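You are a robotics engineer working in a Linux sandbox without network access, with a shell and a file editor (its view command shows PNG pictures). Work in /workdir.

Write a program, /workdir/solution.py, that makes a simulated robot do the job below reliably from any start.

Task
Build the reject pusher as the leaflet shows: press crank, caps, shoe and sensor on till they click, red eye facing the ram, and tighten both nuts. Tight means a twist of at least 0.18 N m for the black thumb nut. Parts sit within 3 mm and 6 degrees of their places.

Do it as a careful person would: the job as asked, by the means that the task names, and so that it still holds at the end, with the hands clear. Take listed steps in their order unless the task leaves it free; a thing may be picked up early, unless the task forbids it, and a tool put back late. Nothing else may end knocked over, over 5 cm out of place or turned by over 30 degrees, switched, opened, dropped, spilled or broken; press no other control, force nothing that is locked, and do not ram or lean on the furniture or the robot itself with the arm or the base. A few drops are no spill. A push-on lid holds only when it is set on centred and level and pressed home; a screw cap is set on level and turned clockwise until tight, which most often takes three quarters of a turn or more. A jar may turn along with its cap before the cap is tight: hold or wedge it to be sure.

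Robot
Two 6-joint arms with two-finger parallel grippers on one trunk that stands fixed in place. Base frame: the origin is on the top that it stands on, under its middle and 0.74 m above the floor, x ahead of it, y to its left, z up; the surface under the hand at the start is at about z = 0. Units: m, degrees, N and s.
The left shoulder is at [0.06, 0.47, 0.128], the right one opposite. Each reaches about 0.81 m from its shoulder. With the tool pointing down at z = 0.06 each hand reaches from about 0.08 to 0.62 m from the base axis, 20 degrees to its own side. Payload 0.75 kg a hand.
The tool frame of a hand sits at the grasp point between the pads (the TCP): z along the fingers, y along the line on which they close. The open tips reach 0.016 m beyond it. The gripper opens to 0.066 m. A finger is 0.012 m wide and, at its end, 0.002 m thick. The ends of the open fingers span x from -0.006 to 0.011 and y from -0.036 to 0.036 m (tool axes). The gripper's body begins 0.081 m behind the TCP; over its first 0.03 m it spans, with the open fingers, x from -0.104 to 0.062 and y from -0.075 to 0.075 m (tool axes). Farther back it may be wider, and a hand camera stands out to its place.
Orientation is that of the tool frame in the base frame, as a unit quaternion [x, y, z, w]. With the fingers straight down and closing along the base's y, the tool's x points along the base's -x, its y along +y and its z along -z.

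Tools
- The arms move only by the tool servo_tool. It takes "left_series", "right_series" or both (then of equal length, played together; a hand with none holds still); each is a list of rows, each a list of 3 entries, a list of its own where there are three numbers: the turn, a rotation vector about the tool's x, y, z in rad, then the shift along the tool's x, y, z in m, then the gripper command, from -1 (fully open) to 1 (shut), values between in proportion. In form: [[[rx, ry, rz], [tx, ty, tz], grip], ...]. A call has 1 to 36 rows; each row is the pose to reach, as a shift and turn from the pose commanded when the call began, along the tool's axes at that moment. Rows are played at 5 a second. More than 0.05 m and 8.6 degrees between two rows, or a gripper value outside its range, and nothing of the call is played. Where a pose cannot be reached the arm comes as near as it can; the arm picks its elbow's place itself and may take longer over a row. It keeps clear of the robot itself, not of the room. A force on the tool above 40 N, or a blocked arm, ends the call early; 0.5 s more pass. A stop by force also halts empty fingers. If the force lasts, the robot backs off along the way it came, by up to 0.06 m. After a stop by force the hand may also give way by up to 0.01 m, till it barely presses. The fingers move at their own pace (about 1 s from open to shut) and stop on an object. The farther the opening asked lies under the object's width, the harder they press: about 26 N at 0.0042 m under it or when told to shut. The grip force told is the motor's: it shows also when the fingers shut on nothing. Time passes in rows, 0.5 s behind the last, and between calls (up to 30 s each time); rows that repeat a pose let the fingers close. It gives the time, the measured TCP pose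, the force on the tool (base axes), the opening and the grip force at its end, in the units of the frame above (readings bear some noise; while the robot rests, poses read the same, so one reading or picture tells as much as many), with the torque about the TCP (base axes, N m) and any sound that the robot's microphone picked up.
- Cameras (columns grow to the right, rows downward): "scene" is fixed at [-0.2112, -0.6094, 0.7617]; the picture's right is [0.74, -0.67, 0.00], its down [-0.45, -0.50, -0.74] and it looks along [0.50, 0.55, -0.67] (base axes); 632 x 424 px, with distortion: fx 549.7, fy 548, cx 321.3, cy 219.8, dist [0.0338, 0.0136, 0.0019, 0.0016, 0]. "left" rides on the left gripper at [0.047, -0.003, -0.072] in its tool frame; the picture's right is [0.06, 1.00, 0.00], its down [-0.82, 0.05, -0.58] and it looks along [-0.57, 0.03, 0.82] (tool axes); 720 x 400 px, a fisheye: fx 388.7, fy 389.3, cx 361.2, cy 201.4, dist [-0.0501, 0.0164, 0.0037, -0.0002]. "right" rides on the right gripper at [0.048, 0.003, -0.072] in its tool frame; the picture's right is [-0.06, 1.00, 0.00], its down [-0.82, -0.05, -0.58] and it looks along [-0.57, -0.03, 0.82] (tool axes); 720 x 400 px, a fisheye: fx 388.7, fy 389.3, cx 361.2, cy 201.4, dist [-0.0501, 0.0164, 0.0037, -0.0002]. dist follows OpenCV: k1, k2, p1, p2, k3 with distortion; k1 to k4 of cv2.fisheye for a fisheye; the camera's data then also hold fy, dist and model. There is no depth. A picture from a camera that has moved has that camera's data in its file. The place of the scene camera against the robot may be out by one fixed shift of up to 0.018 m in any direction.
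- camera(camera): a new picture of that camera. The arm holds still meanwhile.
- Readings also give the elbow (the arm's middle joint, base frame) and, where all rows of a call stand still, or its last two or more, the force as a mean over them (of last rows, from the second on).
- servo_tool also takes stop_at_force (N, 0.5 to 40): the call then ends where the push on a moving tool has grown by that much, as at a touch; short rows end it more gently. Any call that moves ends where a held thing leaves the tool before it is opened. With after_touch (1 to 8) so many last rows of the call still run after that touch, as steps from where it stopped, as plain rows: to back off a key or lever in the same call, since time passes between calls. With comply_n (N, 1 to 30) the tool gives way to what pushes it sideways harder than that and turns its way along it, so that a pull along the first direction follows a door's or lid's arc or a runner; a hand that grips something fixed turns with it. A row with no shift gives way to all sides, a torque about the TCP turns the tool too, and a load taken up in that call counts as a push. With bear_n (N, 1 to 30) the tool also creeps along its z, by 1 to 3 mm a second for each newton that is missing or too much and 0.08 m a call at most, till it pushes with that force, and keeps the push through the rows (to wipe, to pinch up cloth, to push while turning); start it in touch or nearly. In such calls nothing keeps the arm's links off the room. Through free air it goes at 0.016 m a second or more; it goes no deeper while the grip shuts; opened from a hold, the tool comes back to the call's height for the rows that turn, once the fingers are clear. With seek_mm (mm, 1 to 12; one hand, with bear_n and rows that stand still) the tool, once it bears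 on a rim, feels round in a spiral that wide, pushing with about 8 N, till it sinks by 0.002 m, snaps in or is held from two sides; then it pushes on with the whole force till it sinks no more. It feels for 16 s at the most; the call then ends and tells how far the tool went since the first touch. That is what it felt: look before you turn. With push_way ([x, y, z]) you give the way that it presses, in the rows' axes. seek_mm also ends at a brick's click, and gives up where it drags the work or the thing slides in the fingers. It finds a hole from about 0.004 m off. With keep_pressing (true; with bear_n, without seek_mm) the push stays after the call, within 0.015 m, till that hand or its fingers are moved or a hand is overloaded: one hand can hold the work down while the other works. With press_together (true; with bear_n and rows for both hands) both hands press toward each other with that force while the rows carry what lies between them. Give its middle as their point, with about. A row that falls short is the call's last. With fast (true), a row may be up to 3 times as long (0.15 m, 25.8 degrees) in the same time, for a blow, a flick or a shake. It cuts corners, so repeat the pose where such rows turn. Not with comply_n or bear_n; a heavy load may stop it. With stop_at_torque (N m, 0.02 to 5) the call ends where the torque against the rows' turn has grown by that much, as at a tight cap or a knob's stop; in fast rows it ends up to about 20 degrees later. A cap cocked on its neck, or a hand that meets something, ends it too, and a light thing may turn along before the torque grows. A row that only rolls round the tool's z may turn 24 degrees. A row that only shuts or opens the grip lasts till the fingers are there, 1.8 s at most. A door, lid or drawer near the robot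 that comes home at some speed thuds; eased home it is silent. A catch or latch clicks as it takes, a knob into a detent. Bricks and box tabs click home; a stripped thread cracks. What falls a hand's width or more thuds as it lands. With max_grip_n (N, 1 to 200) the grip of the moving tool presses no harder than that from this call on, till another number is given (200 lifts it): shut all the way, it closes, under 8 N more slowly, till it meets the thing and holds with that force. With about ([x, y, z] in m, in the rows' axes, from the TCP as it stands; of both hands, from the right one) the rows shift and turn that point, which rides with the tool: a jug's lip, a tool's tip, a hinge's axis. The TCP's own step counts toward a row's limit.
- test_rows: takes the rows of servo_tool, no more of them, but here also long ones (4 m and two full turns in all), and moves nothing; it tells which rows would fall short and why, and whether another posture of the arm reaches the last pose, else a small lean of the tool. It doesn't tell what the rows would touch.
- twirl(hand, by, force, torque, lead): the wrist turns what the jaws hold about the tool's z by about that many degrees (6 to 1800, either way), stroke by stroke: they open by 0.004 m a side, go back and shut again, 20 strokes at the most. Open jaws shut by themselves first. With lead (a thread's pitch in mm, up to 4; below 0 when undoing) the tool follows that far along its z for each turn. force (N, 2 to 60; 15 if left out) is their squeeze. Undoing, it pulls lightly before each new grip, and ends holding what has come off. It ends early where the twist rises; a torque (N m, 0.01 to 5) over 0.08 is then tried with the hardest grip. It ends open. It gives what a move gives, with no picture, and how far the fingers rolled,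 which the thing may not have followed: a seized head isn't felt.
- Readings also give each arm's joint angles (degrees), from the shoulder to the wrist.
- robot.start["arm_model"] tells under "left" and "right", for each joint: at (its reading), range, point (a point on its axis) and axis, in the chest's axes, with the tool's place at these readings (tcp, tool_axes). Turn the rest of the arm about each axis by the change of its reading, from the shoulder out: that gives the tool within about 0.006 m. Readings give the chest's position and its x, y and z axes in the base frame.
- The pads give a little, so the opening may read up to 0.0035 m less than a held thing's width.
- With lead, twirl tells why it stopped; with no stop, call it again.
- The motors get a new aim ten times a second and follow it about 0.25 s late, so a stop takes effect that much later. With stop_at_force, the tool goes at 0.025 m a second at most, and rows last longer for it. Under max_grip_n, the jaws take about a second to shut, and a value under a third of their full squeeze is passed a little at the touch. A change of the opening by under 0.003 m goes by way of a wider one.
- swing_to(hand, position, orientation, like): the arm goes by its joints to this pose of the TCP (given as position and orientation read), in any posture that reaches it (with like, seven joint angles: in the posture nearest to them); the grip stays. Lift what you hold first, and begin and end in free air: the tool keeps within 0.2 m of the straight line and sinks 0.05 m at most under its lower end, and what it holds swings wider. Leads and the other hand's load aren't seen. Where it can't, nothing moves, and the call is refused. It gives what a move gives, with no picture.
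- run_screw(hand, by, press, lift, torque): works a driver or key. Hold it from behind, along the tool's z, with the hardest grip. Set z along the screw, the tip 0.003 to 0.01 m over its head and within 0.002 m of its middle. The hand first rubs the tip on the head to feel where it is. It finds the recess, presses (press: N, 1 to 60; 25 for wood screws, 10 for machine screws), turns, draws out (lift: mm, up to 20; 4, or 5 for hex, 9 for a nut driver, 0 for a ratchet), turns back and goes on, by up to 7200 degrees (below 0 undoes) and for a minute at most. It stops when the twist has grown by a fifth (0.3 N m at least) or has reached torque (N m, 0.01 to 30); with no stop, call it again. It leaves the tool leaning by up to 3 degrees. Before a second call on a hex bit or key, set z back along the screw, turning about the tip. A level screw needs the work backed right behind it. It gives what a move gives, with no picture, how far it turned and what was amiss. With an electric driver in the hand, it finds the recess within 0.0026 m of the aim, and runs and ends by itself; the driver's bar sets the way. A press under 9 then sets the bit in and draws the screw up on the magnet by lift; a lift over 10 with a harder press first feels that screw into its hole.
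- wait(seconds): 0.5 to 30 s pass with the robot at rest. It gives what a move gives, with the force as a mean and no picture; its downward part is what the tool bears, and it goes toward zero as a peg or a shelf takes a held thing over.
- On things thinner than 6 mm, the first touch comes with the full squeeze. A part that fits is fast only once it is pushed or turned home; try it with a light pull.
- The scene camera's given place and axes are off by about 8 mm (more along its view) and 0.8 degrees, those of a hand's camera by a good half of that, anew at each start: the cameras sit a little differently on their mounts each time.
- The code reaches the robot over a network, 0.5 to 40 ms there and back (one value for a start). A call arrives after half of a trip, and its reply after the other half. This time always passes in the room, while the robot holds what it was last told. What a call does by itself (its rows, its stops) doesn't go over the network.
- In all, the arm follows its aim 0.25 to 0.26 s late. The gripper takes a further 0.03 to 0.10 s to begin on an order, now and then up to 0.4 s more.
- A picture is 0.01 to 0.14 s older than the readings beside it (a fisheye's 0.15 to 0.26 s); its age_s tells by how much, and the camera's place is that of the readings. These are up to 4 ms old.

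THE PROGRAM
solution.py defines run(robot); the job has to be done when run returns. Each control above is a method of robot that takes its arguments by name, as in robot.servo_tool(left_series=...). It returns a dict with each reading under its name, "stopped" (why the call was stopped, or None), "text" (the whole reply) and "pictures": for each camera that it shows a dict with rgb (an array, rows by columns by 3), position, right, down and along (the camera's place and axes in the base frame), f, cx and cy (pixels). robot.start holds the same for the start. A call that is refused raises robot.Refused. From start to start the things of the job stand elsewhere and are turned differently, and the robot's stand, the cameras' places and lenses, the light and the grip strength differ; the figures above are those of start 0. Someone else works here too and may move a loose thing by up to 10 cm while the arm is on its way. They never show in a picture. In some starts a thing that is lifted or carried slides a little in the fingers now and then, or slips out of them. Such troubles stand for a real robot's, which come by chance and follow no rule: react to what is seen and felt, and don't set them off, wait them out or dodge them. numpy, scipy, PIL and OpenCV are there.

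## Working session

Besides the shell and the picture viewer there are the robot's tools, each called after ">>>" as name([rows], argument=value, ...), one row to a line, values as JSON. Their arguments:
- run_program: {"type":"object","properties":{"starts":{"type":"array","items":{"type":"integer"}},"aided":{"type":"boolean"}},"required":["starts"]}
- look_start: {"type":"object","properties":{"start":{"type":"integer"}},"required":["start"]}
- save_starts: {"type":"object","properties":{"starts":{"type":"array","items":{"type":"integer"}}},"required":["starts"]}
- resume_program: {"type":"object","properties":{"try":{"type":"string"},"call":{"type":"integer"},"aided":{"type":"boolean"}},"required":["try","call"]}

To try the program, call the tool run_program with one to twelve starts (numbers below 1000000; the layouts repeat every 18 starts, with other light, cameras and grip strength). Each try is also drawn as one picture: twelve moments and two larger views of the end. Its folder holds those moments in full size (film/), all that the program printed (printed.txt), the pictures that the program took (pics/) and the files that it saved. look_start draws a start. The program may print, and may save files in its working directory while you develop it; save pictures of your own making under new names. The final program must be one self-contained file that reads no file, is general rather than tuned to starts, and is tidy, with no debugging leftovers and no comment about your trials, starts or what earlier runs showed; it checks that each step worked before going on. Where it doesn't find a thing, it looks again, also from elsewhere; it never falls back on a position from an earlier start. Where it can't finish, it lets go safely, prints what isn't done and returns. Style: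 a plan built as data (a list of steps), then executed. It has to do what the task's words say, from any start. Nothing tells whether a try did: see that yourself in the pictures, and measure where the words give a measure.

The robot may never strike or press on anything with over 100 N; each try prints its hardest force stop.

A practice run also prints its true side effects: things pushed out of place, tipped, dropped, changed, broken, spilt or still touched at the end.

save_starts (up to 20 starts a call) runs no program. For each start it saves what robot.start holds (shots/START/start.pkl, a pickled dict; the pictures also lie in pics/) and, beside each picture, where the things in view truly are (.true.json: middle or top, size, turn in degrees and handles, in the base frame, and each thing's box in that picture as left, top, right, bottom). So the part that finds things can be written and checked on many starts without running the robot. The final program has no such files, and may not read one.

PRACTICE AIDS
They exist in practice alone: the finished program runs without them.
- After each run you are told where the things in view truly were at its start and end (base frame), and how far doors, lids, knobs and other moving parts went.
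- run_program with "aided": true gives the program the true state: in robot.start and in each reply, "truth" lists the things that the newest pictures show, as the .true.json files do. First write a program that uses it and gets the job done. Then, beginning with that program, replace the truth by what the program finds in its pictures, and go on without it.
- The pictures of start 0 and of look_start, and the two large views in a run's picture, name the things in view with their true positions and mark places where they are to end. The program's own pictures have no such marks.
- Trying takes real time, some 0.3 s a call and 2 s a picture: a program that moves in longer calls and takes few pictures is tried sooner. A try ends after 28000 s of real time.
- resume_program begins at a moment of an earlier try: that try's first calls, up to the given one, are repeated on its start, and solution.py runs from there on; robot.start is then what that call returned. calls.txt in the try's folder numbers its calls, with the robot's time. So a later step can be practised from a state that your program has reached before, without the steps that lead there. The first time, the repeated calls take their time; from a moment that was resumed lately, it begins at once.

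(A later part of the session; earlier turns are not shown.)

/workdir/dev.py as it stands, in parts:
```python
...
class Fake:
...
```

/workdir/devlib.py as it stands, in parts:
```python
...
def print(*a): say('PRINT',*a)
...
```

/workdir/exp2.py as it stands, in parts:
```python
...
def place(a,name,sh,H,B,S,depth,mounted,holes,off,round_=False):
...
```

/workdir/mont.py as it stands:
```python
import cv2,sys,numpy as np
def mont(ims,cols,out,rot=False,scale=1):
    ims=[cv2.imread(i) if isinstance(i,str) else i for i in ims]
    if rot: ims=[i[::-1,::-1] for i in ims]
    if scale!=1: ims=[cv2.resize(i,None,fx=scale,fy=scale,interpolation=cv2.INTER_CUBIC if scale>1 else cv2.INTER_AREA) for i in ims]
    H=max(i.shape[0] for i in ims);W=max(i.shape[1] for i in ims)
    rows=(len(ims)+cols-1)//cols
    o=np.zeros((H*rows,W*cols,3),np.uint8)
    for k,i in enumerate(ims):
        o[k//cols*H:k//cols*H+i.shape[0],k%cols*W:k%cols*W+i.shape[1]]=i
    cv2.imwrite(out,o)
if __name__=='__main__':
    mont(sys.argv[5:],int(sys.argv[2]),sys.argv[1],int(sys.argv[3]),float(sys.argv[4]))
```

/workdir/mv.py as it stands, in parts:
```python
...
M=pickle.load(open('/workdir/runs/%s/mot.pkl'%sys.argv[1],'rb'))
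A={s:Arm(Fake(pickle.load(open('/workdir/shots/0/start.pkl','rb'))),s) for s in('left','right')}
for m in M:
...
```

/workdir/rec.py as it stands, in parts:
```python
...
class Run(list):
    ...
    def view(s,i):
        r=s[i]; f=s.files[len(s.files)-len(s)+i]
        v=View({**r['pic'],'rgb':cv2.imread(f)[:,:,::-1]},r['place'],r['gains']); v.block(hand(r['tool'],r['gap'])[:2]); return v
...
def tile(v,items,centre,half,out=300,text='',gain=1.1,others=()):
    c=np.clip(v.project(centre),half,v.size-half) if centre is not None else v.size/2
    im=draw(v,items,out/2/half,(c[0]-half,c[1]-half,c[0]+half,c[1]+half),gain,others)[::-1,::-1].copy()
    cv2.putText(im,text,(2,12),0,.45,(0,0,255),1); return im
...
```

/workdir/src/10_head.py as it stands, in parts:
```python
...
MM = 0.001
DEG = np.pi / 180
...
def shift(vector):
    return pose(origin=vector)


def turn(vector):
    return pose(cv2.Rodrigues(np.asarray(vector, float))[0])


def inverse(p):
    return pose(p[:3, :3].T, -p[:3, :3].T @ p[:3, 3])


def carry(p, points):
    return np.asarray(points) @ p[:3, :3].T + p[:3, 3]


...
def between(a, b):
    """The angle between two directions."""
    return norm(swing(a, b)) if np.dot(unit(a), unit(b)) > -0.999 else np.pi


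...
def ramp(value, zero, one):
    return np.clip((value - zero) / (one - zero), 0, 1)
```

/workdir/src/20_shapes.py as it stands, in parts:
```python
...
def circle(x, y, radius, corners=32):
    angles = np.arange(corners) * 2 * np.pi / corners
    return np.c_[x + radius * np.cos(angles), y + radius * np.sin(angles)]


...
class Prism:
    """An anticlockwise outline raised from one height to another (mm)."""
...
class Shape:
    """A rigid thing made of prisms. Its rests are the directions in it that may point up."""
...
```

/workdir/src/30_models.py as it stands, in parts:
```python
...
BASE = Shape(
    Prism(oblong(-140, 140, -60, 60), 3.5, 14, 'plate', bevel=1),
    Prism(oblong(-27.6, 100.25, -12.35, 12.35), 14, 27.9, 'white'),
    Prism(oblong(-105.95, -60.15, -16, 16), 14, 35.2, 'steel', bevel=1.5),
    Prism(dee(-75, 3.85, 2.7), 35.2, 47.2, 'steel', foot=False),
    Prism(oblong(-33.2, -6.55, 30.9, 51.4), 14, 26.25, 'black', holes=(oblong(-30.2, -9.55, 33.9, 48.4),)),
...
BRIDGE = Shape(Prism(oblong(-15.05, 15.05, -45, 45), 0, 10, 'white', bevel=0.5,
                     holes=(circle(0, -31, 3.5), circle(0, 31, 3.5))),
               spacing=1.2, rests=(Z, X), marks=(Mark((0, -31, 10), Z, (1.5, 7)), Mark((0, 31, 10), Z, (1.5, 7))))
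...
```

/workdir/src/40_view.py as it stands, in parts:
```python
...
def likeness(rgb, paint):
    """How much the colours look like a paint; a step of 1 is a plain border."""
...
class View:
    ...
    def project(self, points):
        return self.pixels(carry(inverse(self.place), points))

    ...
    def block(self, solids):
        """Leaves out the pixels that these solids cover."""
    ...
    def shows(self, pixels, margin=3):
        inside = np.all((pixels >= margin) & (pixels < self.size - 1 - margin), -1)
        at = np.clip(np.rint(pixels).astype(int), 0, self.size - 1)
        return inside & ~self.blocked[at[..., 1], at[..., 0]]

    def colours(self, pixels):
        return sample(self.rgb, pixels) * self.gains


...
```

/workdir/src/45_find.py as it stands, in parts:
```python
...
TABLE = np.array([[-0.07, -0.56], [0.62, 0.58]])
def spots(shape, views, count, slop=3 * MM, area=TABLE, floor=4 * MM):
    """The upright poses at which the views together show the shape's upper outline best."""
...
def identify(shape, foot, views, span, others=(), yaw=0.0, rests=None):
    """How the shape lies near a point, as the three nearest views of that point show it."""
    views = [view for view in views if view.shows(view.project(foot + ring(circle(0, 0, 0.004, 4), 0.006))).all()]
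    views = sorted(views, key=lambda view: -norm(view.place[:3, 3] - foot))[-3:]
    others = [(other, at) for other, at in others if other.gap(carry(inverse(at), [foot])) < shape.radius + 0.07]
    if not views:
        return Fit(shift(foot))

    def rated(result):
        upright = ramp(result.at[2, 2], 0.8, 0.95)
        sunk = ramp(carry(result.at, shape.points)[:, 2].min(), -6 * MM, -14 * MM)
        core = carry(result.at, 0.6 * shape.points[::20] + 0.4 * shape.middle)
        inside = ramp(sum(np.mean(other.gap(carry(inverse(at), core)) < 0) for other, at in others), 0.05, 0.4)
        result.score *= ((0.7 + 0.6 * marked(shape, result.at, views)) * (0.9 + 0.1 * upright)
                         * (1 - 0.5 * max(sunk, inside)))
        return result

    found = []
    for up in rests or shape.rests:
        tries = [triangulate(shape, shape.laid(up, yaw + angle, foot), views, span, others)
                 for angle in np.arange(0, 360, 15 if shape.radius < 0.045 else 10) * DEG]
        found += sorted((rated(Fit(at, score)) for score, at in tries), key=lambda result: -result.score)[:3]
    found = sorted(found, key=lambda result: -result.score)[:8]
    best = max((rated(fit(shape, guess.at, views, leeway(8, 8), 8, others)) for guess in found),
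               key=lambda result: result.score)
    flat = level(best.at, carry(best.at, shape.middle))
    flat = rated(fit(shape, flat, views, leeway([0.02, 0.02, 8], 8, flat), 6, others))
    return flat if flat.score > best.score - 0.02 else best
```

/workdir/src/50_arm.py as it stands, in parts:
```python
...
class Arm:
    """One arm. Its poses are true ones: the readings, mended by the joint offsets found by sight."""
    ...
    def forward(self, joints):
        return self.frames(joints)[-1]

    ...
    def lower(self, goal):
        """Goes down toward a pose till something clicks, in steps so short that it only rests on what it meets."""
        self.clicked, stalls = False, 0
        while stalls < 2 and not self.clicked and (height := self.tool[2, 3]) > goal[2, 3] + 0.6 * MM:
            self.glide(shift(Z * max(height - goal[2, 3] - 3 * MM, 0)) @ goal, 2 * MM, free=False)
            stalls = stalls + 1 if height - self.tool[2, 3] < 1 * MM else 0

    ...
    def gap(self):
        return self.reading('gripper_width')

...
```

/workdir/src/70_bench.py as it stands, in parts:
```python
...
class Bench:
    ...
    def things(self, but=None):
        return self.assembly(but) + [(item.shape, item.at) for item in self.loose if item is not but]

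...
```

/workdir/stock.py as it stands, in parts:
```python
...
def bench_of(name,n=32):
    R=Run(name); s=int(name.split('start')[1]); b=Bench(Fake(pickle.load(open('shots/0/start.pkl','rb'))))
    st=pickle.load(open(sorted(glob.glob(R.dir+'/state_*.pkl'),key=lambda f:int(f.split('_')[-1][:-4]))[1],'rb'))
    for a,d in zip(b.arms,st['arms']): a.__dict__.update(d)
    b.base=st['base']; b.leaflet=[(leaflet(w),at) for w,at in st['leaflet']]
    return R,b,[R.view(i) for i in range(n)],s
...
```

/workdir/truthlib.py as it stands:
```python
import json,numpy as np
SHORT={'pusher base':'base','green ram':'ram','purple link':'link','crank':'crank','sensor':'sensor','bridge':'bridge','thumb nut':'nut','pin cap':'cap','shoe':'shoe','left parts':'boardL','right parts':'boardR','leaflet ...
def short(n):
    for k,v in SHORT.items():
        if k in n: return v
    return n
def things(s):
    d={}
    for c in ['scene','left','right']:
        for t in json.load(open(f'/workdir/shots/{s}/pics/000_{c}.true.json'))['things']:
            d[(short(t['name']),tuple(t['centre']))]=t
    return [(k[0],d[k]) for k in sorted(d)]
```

```bash
cd /workdir && cat ed.py; python - <<'E'
import re
p='src/45_find.py'; s=open(p).read()
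s=s.replace("""    found = sorted(found, key=lambda result: -result.score)[:8]
""","")
open(p,'w').write(s)
E
cat > t.py <<'E'
from stock import *
R,b,V,s=bench_of('023_start12')
T=[t for k,t in things(12) if k.startswith('bridge')][0]; print(T)
c=np.array(T['centre']); ims=[]
for i in list(range(32))+list(range(102,134)):
    v=R.view(i)
    if v.shows(v.project(c[None]))[0]: ims.append(tile(v,[],c,80,300,f'{i} d{norm(v.place[:3,3]-c):.2f}',1.0))
mont(ims,5,'v/a.png')
E
python t.py; python stock.py 023_start12 BRIDGE
```

```text
def sub(f,a,b):
    import glob
    f=glob.glob(f'/workdir/src/{f}*.py')[0] if f[0].isdigit() else f
    s=open(f).read(); assert s.count(a)==1,(f,s.count(a),a[:60]); open(f,'w').write(s.replace(a,b))
def cut(f,a,b,new):
    """replace from the start of a up to (not including) b"""
    import glob
    f=glob.glob(f'/workdir/src/{f}*.py')[0] if f[0].isdigit() else f
    s=open(f).read(); i=s.index(a); j=s.index(b,i+1) if b else len(s); open(f,'w').write(s[:i]+new+s[j:])
{'name': 'white bridge', 'centre': [0.17, -0.375, 0.005], 'size': [0.03, 0.09, 0.01], 'yaw': -88.0, 'tilt': 0, 'foot_top_z': [0.0, 0.01], 'box': [-34, -164, 94, -2]}
023_start12 36s | SEN 1.02 | CRA 0.78 | RAM 0.88 | BRI 0.28 ERR421 | NUT 0.85 | NUT 0.85 | LIN 0.78 | CAP 0.80 | CAP 0.53 | SHO 0.77 | false: []
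BRIDGE 0.28 [246.19  39.1   13.86] 0
BRIDGE 0.00 [146.49  14.04   7.51] 0
BRIDGE 0.20 [338.46 368.86  12.62] 0
BRIDGE 0.27 [338.1  254.91  11.1 ] 0
BRIDGE 0.28 [246.19  39.1   13.86] 0
BRIDGE 0.05 [151.67   9.15  13.29] 90
BRIDGE 0.26 [345.23 364.81  23.72] 85
BRIDGE 0.27 [338.1  254.91  11.1 ] 0
BRIDGE 0.19 [243.96  37.19  22.94] 2
BRIDGE 0.10 [151.94 -10.03  30.23] 0
BRIDGE 0.23 [279.71  56.88  22.5 ] 0
BRIDGE 0.17 [ 238.99 -108.2    15.71] 0
BRIDGE 0.19 [243.96  37.19  22.94] 2
BRIDGE 0.10 [151.94 -10.03  30.23] 0
BRIDGE 0.23 [279.71  56.88  22.5 ] 0
BRIDGE 0.17 [ 238.99 -108.2    15.71] 0
BRIDGE 0.10 [246.49  62.84  62.58] 0
BRIDGE 0.16 [140.84  -3.72  56.41] 0
BRIDGE 0.14 [270.59  19.5   49.89] 0
BRIDGE 0.06 [202.06  42.5   48.39] 0
BRIDGE 0.13 [248.42  60.26  62.  ] 90
BRIDGE 0.16 [140.84  -3.72  56.41] 0
BRIDGE 0.14 [270.59  19.5   49.89] 0
BRIDGE 0.11 [193.56  45.02  71.62] 87
```

View /workdir/v/a.png

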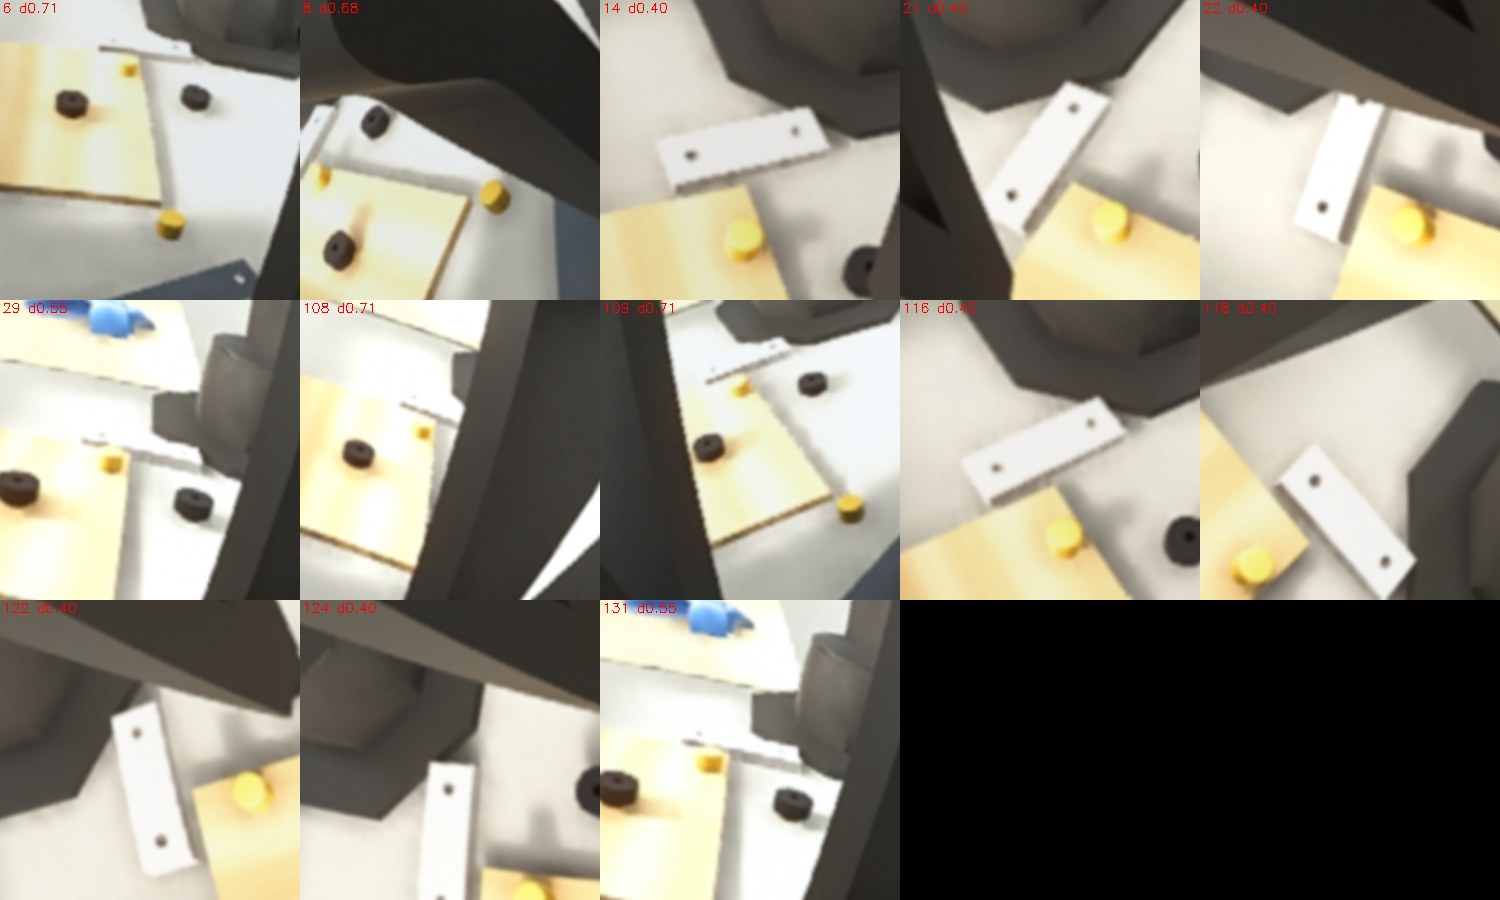

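```bash
cd /workdir && cat > rank.py <<'E'
from stock import *
for d in sorted(sum([glob.glob('runs/'+p) for p in sys.argv[1].split(',')],[])):
    try: R,b,V,s=bench_of(d[5:])
    except Exception as e: continue
    if R[0]['tag']!='look_round': continue
    for v in V: v.block(b.stand+b.leaflet)
    T=things(s%18)+things(s%18+18); line=d[5:]
    for n in sys.argv[2].split(','):
        sh=getattr(dev,n); S=dev.spots(sh,V,16); P={tuple(t['centre'][:2]) for k,t in T if k.startswith(n.lower())}
        line+=f' {n}:'+str([next((i for i,a in enumerate(S) if norm(a[:2,3]-p)<.02),'-') for p in P])
    print(line)
E
ls -d runs/01[7-9]* runs/02* | tr '\n' ' '; time python rank.py '01[7-9]*,02*' BRIDGE,NUT,CAP
```

```text
runs/017_start0 runs/017_start10 runs/017_start11 runs/018_start0 runs/018_start1 runs/018_start10 runs/018_start12 runs/018_start15 runs/018_start16 runs/018_start3 runs/018_start5 runs/018_start6 runs/018_start9 runs/019_start1 runs/019_start12 runs/019_start15 runs/019_start16 runs/019_start3 runs/019_start5 runs/019_start6 runs/019_start9 runs/020_start1 runs/020_start15 runs/020_start16 runs/020_start5 runs/020_start6 runs/020_start9 runs/021_start1 runs/022_start0 runs/022_start4 runs/023_start1 runs/023_start12 runs/023_start15 runs/023_start3 runs/023_start4 runs/023_start5 runs/023_start6 runs/023_start9 017_start0 BRIDGE:[0] NUT:[0, 1] CAP:[0, 1]
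017_start10 BRIDGE:[0] NUT:[1, 0] CAP:[1, 0]
017_start11 BRIDGE:[0] NUT:[0, 1] CAP:[1, 0]
020_start1 BRIDGE:[0, 0] NUT:[1, 0] CAP:[1, 0]
020_start15 BRIDGE:[0] NUT:[1, 0] CAP:[1, 0]
020_start16 BRIDGE:[0] NUT:[1, 0] CAP:[0, 1]
020_start5 BRIDGE:[0] NUT:[2, 1] CAP:[1, 0]
020_start6 BRIDGE:[0] NUT:[0, 1] CAP:[1, 0]
020_start9 BRIDGE:[0] NUT:[0, 0, 1] CAP:[0, 1]
022_start0 BRIDGE:[0] NUT:[0, 1] CAP:[1, 0]
022_start4 BRIDGE:[0] NUT:[0, 1] CAP:[0, 1]
023_start1 BRIDGE:[0, 0] NUT:[1, 0] CAP:[1, 0]
023_start12 BRIDGE:[10] NUT:[1, 0] CAP:[1, 0]
023_start15 BRIDGE:[0] NUT:[1, 0] CAP:[1, 0]
023_start3 BRIDGE:[0] NUT:[1, 1, 0] CAP:[0, 1]
023_start4 BRIDGE:[0] NUT:[0, 1] CAP:[0, 1]
023_start5 BRIDGE:[0] NUT:[2, 1] CAP:[1, 0]
023_start6 BRIDGE:[0] NUT:[0, 1] CAP:[1, 0]
023_start9 BRIDGE:[0] NUT:[0, 0, 1] CAP:[0, 1]
real	1m31.622s
user	2m7.292s
sys	0m1.968s
```

```bash
cd /workdir && cat > t.py <<'E'
from stock import *
def maps(shape, views, eps, cut, sat, slop=3 * MM, area=TABLE, floor=4 * MM):
    prism = shape.prisms[0]
    cell = max(2.5 * MM, slop / 3)
    grid = np.dstack(np.meshgrid(*[np.arange(*span, cell) for span in area.T], indexing='ij'))
    grid = np.dstack([grid, np.full(grid.shape[:2], floor + min(prism.high - 2, 18) * MM)]).astype(np.float32)
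    ways = circle(0, 0, 1, 12).astype(np.float32)
    met, seen = np.zeros((*grid.shape[:2], len(ways)), np.float32), np.full(grid.shape[:2], 0.5, np.float32)
    spread = cv2.getStructuringElement(cv2.MORPH_ELLIPSE, (2 * round(slop / cell) + 1,) * 2)
    for view in views:
        pixels = view.project(grid)
        shown = view.shows(pixels) * ramp(norm(grid - view.place[:3, 3], axis=2), 0.7, 0.45).astype(np.float32)
        slope = np.dstack(np.gradient(likeness(view.colours(pixels), prism.paint)))
        slope /= norm(slope, axis=2, keepdims=True) + eps
        met += cv2.dilate(np.maximum(-slope @ ways.T - cut, 0) * shown[..., None], spread)
        seen += shown
    met = cv2.GaussianBlur(met / seen[..., None], (0, 0), slop / cell / 2)
    met = np.tanh((met - 0.5 * met.mean(2, keepdims=True)) / sat)
    pad = int(shape.radius / cell) + 2
    rows, columns = seen.shape
    met = np.pad(met.transpose(2, 0, 1), ((0, 0), (pad, pad), (pad, pad)))
    out=[]
    for hw in (0,1,2):
        flat=(shape.owners == 0) & (np.abs(shape.ways[:, 2]) < 0.5)&(shape.points[:,2]>.002)
        rim = np.flatnonzero(flat & ~shape.rims); hol=np.flatnonzero(flat&shape.rims)
        rim=np.r_[rim,np.repeat(hol,hw)]
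        rim = rim[::len(rim) // 48 + 1]
        outw=np.cross(shape.ways[rim],Z)*np.where(shape.rims[rim],-1,1)[:,None]
        best=np.full(seen.shape, -np.inf)
        for yaw in np.linspace(0, np.pi, 28, endpoint=False):
            cells = np.rint(carry(turn(Z * yaw), shape.points[rim])[:, :2] / cell).astype(int) + pad
            facings = (carry(turn(Z * yaw), outw)[:, :2] @ ways.T).argmax(1)
            best=np.maximum(best,sum(met[way, row:row + rows, column:column + columns] for (row, column), way in zip(cells, facings))/len(rim))
        out.append(best)
    return grid,out
for d in sorted(glob.glob('runs/02[23]*')):
    R,b,V,s=bench_of(d[5:])
    for v in V: v.block(b.stand+b.leaflet)
    P=[t['centre'] for k,t in things(s%18)+things(s%18+18) if k.startswith('bridge')][0]; line=d[5:]
    for par in ((.1,.15,.2),(.05,.2,.2)):
        g,O=maps(BRIDGE,V,*par); dist=norm(g[...,:2]-P[:2],axis=2); onb=BASE.gap(carry(inverse(b.base),g.reshape(-1,3))).reshape(dist.shape)<.01
        line+=' |'+' '.join(f'{o[dist<.012].max():.2f}/{o[(dist>.06)&~onb].max():.2f}/{o[onb].max():.2f}' for o in O)
    print(line)
E
python t.py
```

```text
022_start0 |0.96/0.78/0.84 0.97/0.69/0.75 0.96/0.66/0.69 |0.97/0.81/0.87 0.97/0.74/0.78 0.97/0.72/0.72
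022_start4 |0.97/0.79/0.87 0.94/0.69/0.74 0.93/0.60/0.69 |0.97/0.83/0.87 0.95/0.72/0.76 0.94/0.65/0.71
023_start1 |0.99/0.81/0.86 0.98/0.69/0.75 0.98/0.61/0.71 |0.99/0.85/0.87 0.98/0.72/0.77 0.98/0.66/0.72
023_start12 |0.66/0.79/0.83 0.61/0.66/0.75 0.60/0.61/0.70 |0.67/0.84/0.84 0.63/0.70/0.77 0.61/0.65/0.72
023_start15 |0.96/0.75/0.85 0.96/0.63/0.73 0.95/0.58/0.68 |0.97/0.78/0.86 0.96/0.67/0.75 0.95/0.63/0.70
023_start3 |0.99/0.81/0.87 0.98/0.69/0.75 0.98/0.63/0.67 |0.99/0.84/0.88 0.98/0.74/0.78 0.98/0.66/0.70
023_start4 |0.97/0.79/0.86 0.94/0.69/0.74 0.93/0.61/0.69 |0.97/0.84/0.87 0.95/0.72/0.76 0.94/0.66/0.71
023_start5 |0.99/0.82/0.86 0.99/0.70/0.72 0.99/0.62/0.67 |0.99/0.87/0.87 0.99/0.74/0.74 0.99/0.67/0.68
023_start6 |0.97/0.85/0.85 0.96/0.73/0.77 0.95/0.65/0.74 |0.98/0.87/0.85 0.96/0.77/0.79 0.95/0.70/0.76
023_start9 |0.97/0.88/0.82 0.95/0.73/0.74 0.96/0.66/0.70 |0.98/0.91/0.84 0.96/0.76/0.76 0.96/0.71/0.72
```

```bash
cd /workdir && sed -n 1680,1720p runs/021_start1/solution.py | cut -c1-220; cat runs/021_start1/log.txt | cut -c1-250 | head -40; grep -A3 -i "row" runs/003_start0/printed.txt | cut -c1-400 | head
```

```text
    for arm in bench.arms:
        bench.park(arm)
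import pickle
def run(robot):
    a=Arm(robot,'right'); a.reset(shift([.25,-.33,.2])@DOWN); rng=np.random.default_rng(0); out=[]
    while len(out)<420:
        q=np.array([rng.uniform(0,80),rng.uniform(-30,15),rng.uniform(128,160),rng.uniform(-80,80),rng.uniform(12,110),rng.uniform(-160,160)])*DEG
        T=a.forward(q)
        if not .02<T[2,3]<.14 or between(T[:3,2],-Z)>50*DEG: continue
        row=untwist(inverse(a.forward(a.command))@T).tolist()
        r=robot.test_rows(right_series=[[row[:3],row[3:],-1]])
        out.append((q,r['text']))
    pickle.dump(out,open('rows.pkl','wb')); print(r)
right hand would fall short: row 2 (row 2: the arm is stretched; short by 0.767 m and 0.0 degrees; no clear posture reaches the last pose from here)
left cmd [0.3  0.4  0.25] err mm [ 1.8 -0.9 -3.2] deg [-0.3  0.5  0. ] F [8.7, -4.6, 2.7] stop None t 2.2 []
right cmd [ 0.28 -0.05  0.14] err mm [-1.5 -2.5  1.7] deg [-0.3 -0.1 -0.3] F [-7.1, -15.9, -3.9] stop None t 3.7 []
right cmd [ 0.28 -0.05  0.14] err mm [-1.4 -2.3  1.8] deg [-0.2 -0.1 -0.3] F [-7.1, -15.0, -3.8] stop None t 4.4 []cat: runs/021_start1/log.txt: No such file or directory
```

```bash
cd /workdir && cat > t.py <<'E'
from dev import *
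out=pickle.load(open('runs/021_start1/rows.pkl','rb'))
import re,collections
C=collections.Counter(re.sub(r'[\d.]+','#',t)[:330] for q,t in out)
for k,v in C.most_common(12): print(v,k)
a=Arm(Fake(pickle.load(open('/workdir/shots/0/start.pkl','rb'))),'right')
for q,t in out:
    T=a.forward(q); tips=carry(T,[[.003,s*.035,.016] for s in(-1,1)])-a.shoulder*[1,1,0]
    k=np.abs(tips[:,:2]).max(1).argmin()
    if "body" in t or (np.abs(tips[k,:2]).max()<.135 and tips[k,2]<.04): print('BODY' if 'body' in t else 'ok  ' if 'short' not in t else 'oth ',(tips[k]*1000).round(),f'tilt{between(T[:3,2],-Z)/DEG:.0f}',re.findall('short by ([\d.]+)',t)[:1],end=' ;; ')
E
python t.py 2>/dev/null
```

```text
331 every row is in reach
49 right hand would fall short: row # (row #: the arm would meet the robot's body; short by # m and # degrees; no clear posture reaches the last pose from here)
26 right hand would fall short: row # (row #: joint # at its end (# is at the shoulder); short by # m and # degrees; another posture of the arm reaches the last pose)
5 right hand would fall short: row # (row #: the arm would meet the robot's body; short by # m and # degrees; no clear posture reaches the last pose from here; it does with the tool turned by [-#, #, #] degrees about the base axes)
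4 right hand would fall short: row # (row #: the arm would meet the robot's body; short by # m and # degrees; no clear posture reaches the last pose from here; it does with the tool turned by [-#, -#, #] degrees about the base axes)
2 right hand would fall short: row # (row #: joint # at its end (# is at the shoulder); short by # m and # degrees; no clear posture reaches the last pose from here)
2 right hand would fall short: row # (row #: the arm would meet the robot's body; short by # m and # degrees; no clear posture reaches the last pose from here; it does with the tool turned by [-#, #, -#] degrees about the base axes)
1 right hand would fall short: row # (row #: the arm would meet the robot's body; short by # m and # degrees; another posture of the arm reaches the last pose)
BODY [82. 71. 34.] tilt20 ['0.033'] ;; BODY [70. 64. 25.] tilt18 ['0.053'] ;; BODY [90. 39.  9.] tilt35 ['0.059'] ;; BODY [-12.  84.  81.] tilt34 ['0.021'] ;; BODY [ 65. -64.  76.] tilt42 ['0.035'] ;; BODY [ 54.  -6. 105.] tilt44 ['0.026'] ;; ok   [104.  61.  36.] tilt38 [] ;; BODY [88. 31.  4.] tilt44 ['0.092'] ;; BODY [ 93. -36.  28.] tilt26 ['0.068'] ;; BODY [ 108. -117.   60.] tilt28 ['0.059'] ;; BODY [94.  5. 66.] tilt29 ['0.031'] ;; BODY [ 14. -34.  54.] tilt33 ['0.086'] ;; BODY [51. 54. 11.] tilt37 ['0.094'] ;; ok   [131. 121.  15.] tilt36 [] ;; BODY [57. 47. 82.] tilt44 ['0.022'] ;; ok   [107.  70.   0.] tilt30 [] ;; BODY [84. -9. 64.] tilt20 ['0.039'] ;; BODY [ 14. 100.  70.] tilt32 ['0.024'] ;; BODY [128.  -8.  15.] tilt38 ['0.047'] ;; BODY [ 89. -11.  56.] tilt47 ['0.063'] ;; ok   [-14. 128.  32.] tilt35 [] ;; BODY [ 6. 34. 97.] tilt46 ['0.042'] ;; BODY [67. -4. 15.] tilt22 ['0.097'] ;; ok   [ 57. 132.  40.] tilt47 [] ;; BODY [ 87. 149.   3.] tilt23 ['0.011'] ;; BODY [65. 40. 24.] tilt32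 ['0.072'] ;; BODY [-2. 12. 99.] tilt43 ['0.053'] ;; BODY [103.  84.  14.] tilt15 ['0.019'] ;; BODY [85. 97.  7.] tilt39 ['0.008'] ;; BODY [ 65. -64.  34.] tilt47 ['0.099'] ;; BODY [-72. 138.  59.] tilt49 ['0.043'] ;; BODY [94. 49. 26.] tilt28 ['0.029'] ;; BODY [105.   2.  53.] tilt44 ['0.031'] ;; BODY [ 9. 12. 72.] tilt47 ['0.064'] ;; BODY [53. 36. 72.] tilt24 ['0.031'] ;; BODY [  8. -30.  77.] tilt38 ['0.085'] ;; BODY [-91.  86. 104.] tilt50 ['0.051'] ;; BODY [-5. 54. 64.] tilt42 ['0.058'] ;; BODY [59. 48. 72.] tilt26 ['0.024'] ;; BODY [ 43. -39.  69.] tilt47 ['0.073'] ;; BODY [14. 36. 31.] tilt36 ['0.096'] ;; BODY [-54.  73.  64.] tilt43 ['0.053'] ;; BODY [-42.  71.  20.] tilt43 ['0.119'] ;; BODY [98. 85. 22.] tilt11 ['0.014'] ;; BODY [-5. 81. 63.] tilt21 ['0.047'] ;; BODY [17. 46. 56.] tilt30 ['0.056'] ;; BODY [88. 52. 67.] tilt38 ['0.025'] ;; BODY [78. 10. 22.] tilt18 ['0.076'] ;; BODY [ 92. -22.  65.] tilt46 ['0.038'] ;; ok   [ 92. 116.   7.] tilt7 [] ;; BODY [-72. 162.  32.] tilt47 ['0.025'] ;; BODY [62. 18. 33.] tilt45 ['0.113'] ;; ok   [131.  55.  36.] tilt35 [] ;; BODY [13. 80. 82.] tilt24 ['0.019'] ;; BODY [ 65. -96.  41.] tilt49 ['0.098'] ;; BODY [ 96. 104.  -4.] tilt26 ['0.013'] ;; BODY [ 7. 86. 12.] tilt24 ['0.11'] ;; BODY [ 12.  52. 111.] tilt36 ['0.014'] ;; BODY [46. 28. 30.] tilt21 ['0.082'] ;; BODY [ 34.   8. 101.] tilt46 ['0.042'] ;; BODY [153. -42.   9.] tilt35 ['0.021'] ;; BODY [56. -2. 24.] tilt47 ['0.09'] ;; BODY [59. 78. 60.] tilt16 ['0.035'] ;; BODY [51. 71. 50.] tilt30 ['0.053'] ;; BODY [-4. 44. 73.] tilt37 ['0.051'] ;; BODY [ 85. -58.  57.] tilt36 ['0.066'] ;; BODY [ 2. 54. 82.] tilt49 ['0.041'] ;; BODY [101. -54.  70.] tilt30 ['0.039'] ;; 
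```

```bash
cd /workdir && cat > t.py <<'E'
from rec import *
R=Run('023_start12')
F=Shape(Prism(circle(0,0,102,16),0,10,'black'),Prism(circle(0,0,80,16),10,120,'black'),Prism(circle(0, 0, 76, 16), 120, 160, 'black'),spacing=4)
at=shift([.06,-.47,0]); ims=[]
for i in (14,21,29,116,118,131):
    v=R.view(i); ims.append(tile(v,[(F,at)],at[:3,3]+[.04,.04,.03],110,400,str(i),1.6))
mont(ims,3,'v/a.png')
E
python t.py
```

```text
(no output)
```

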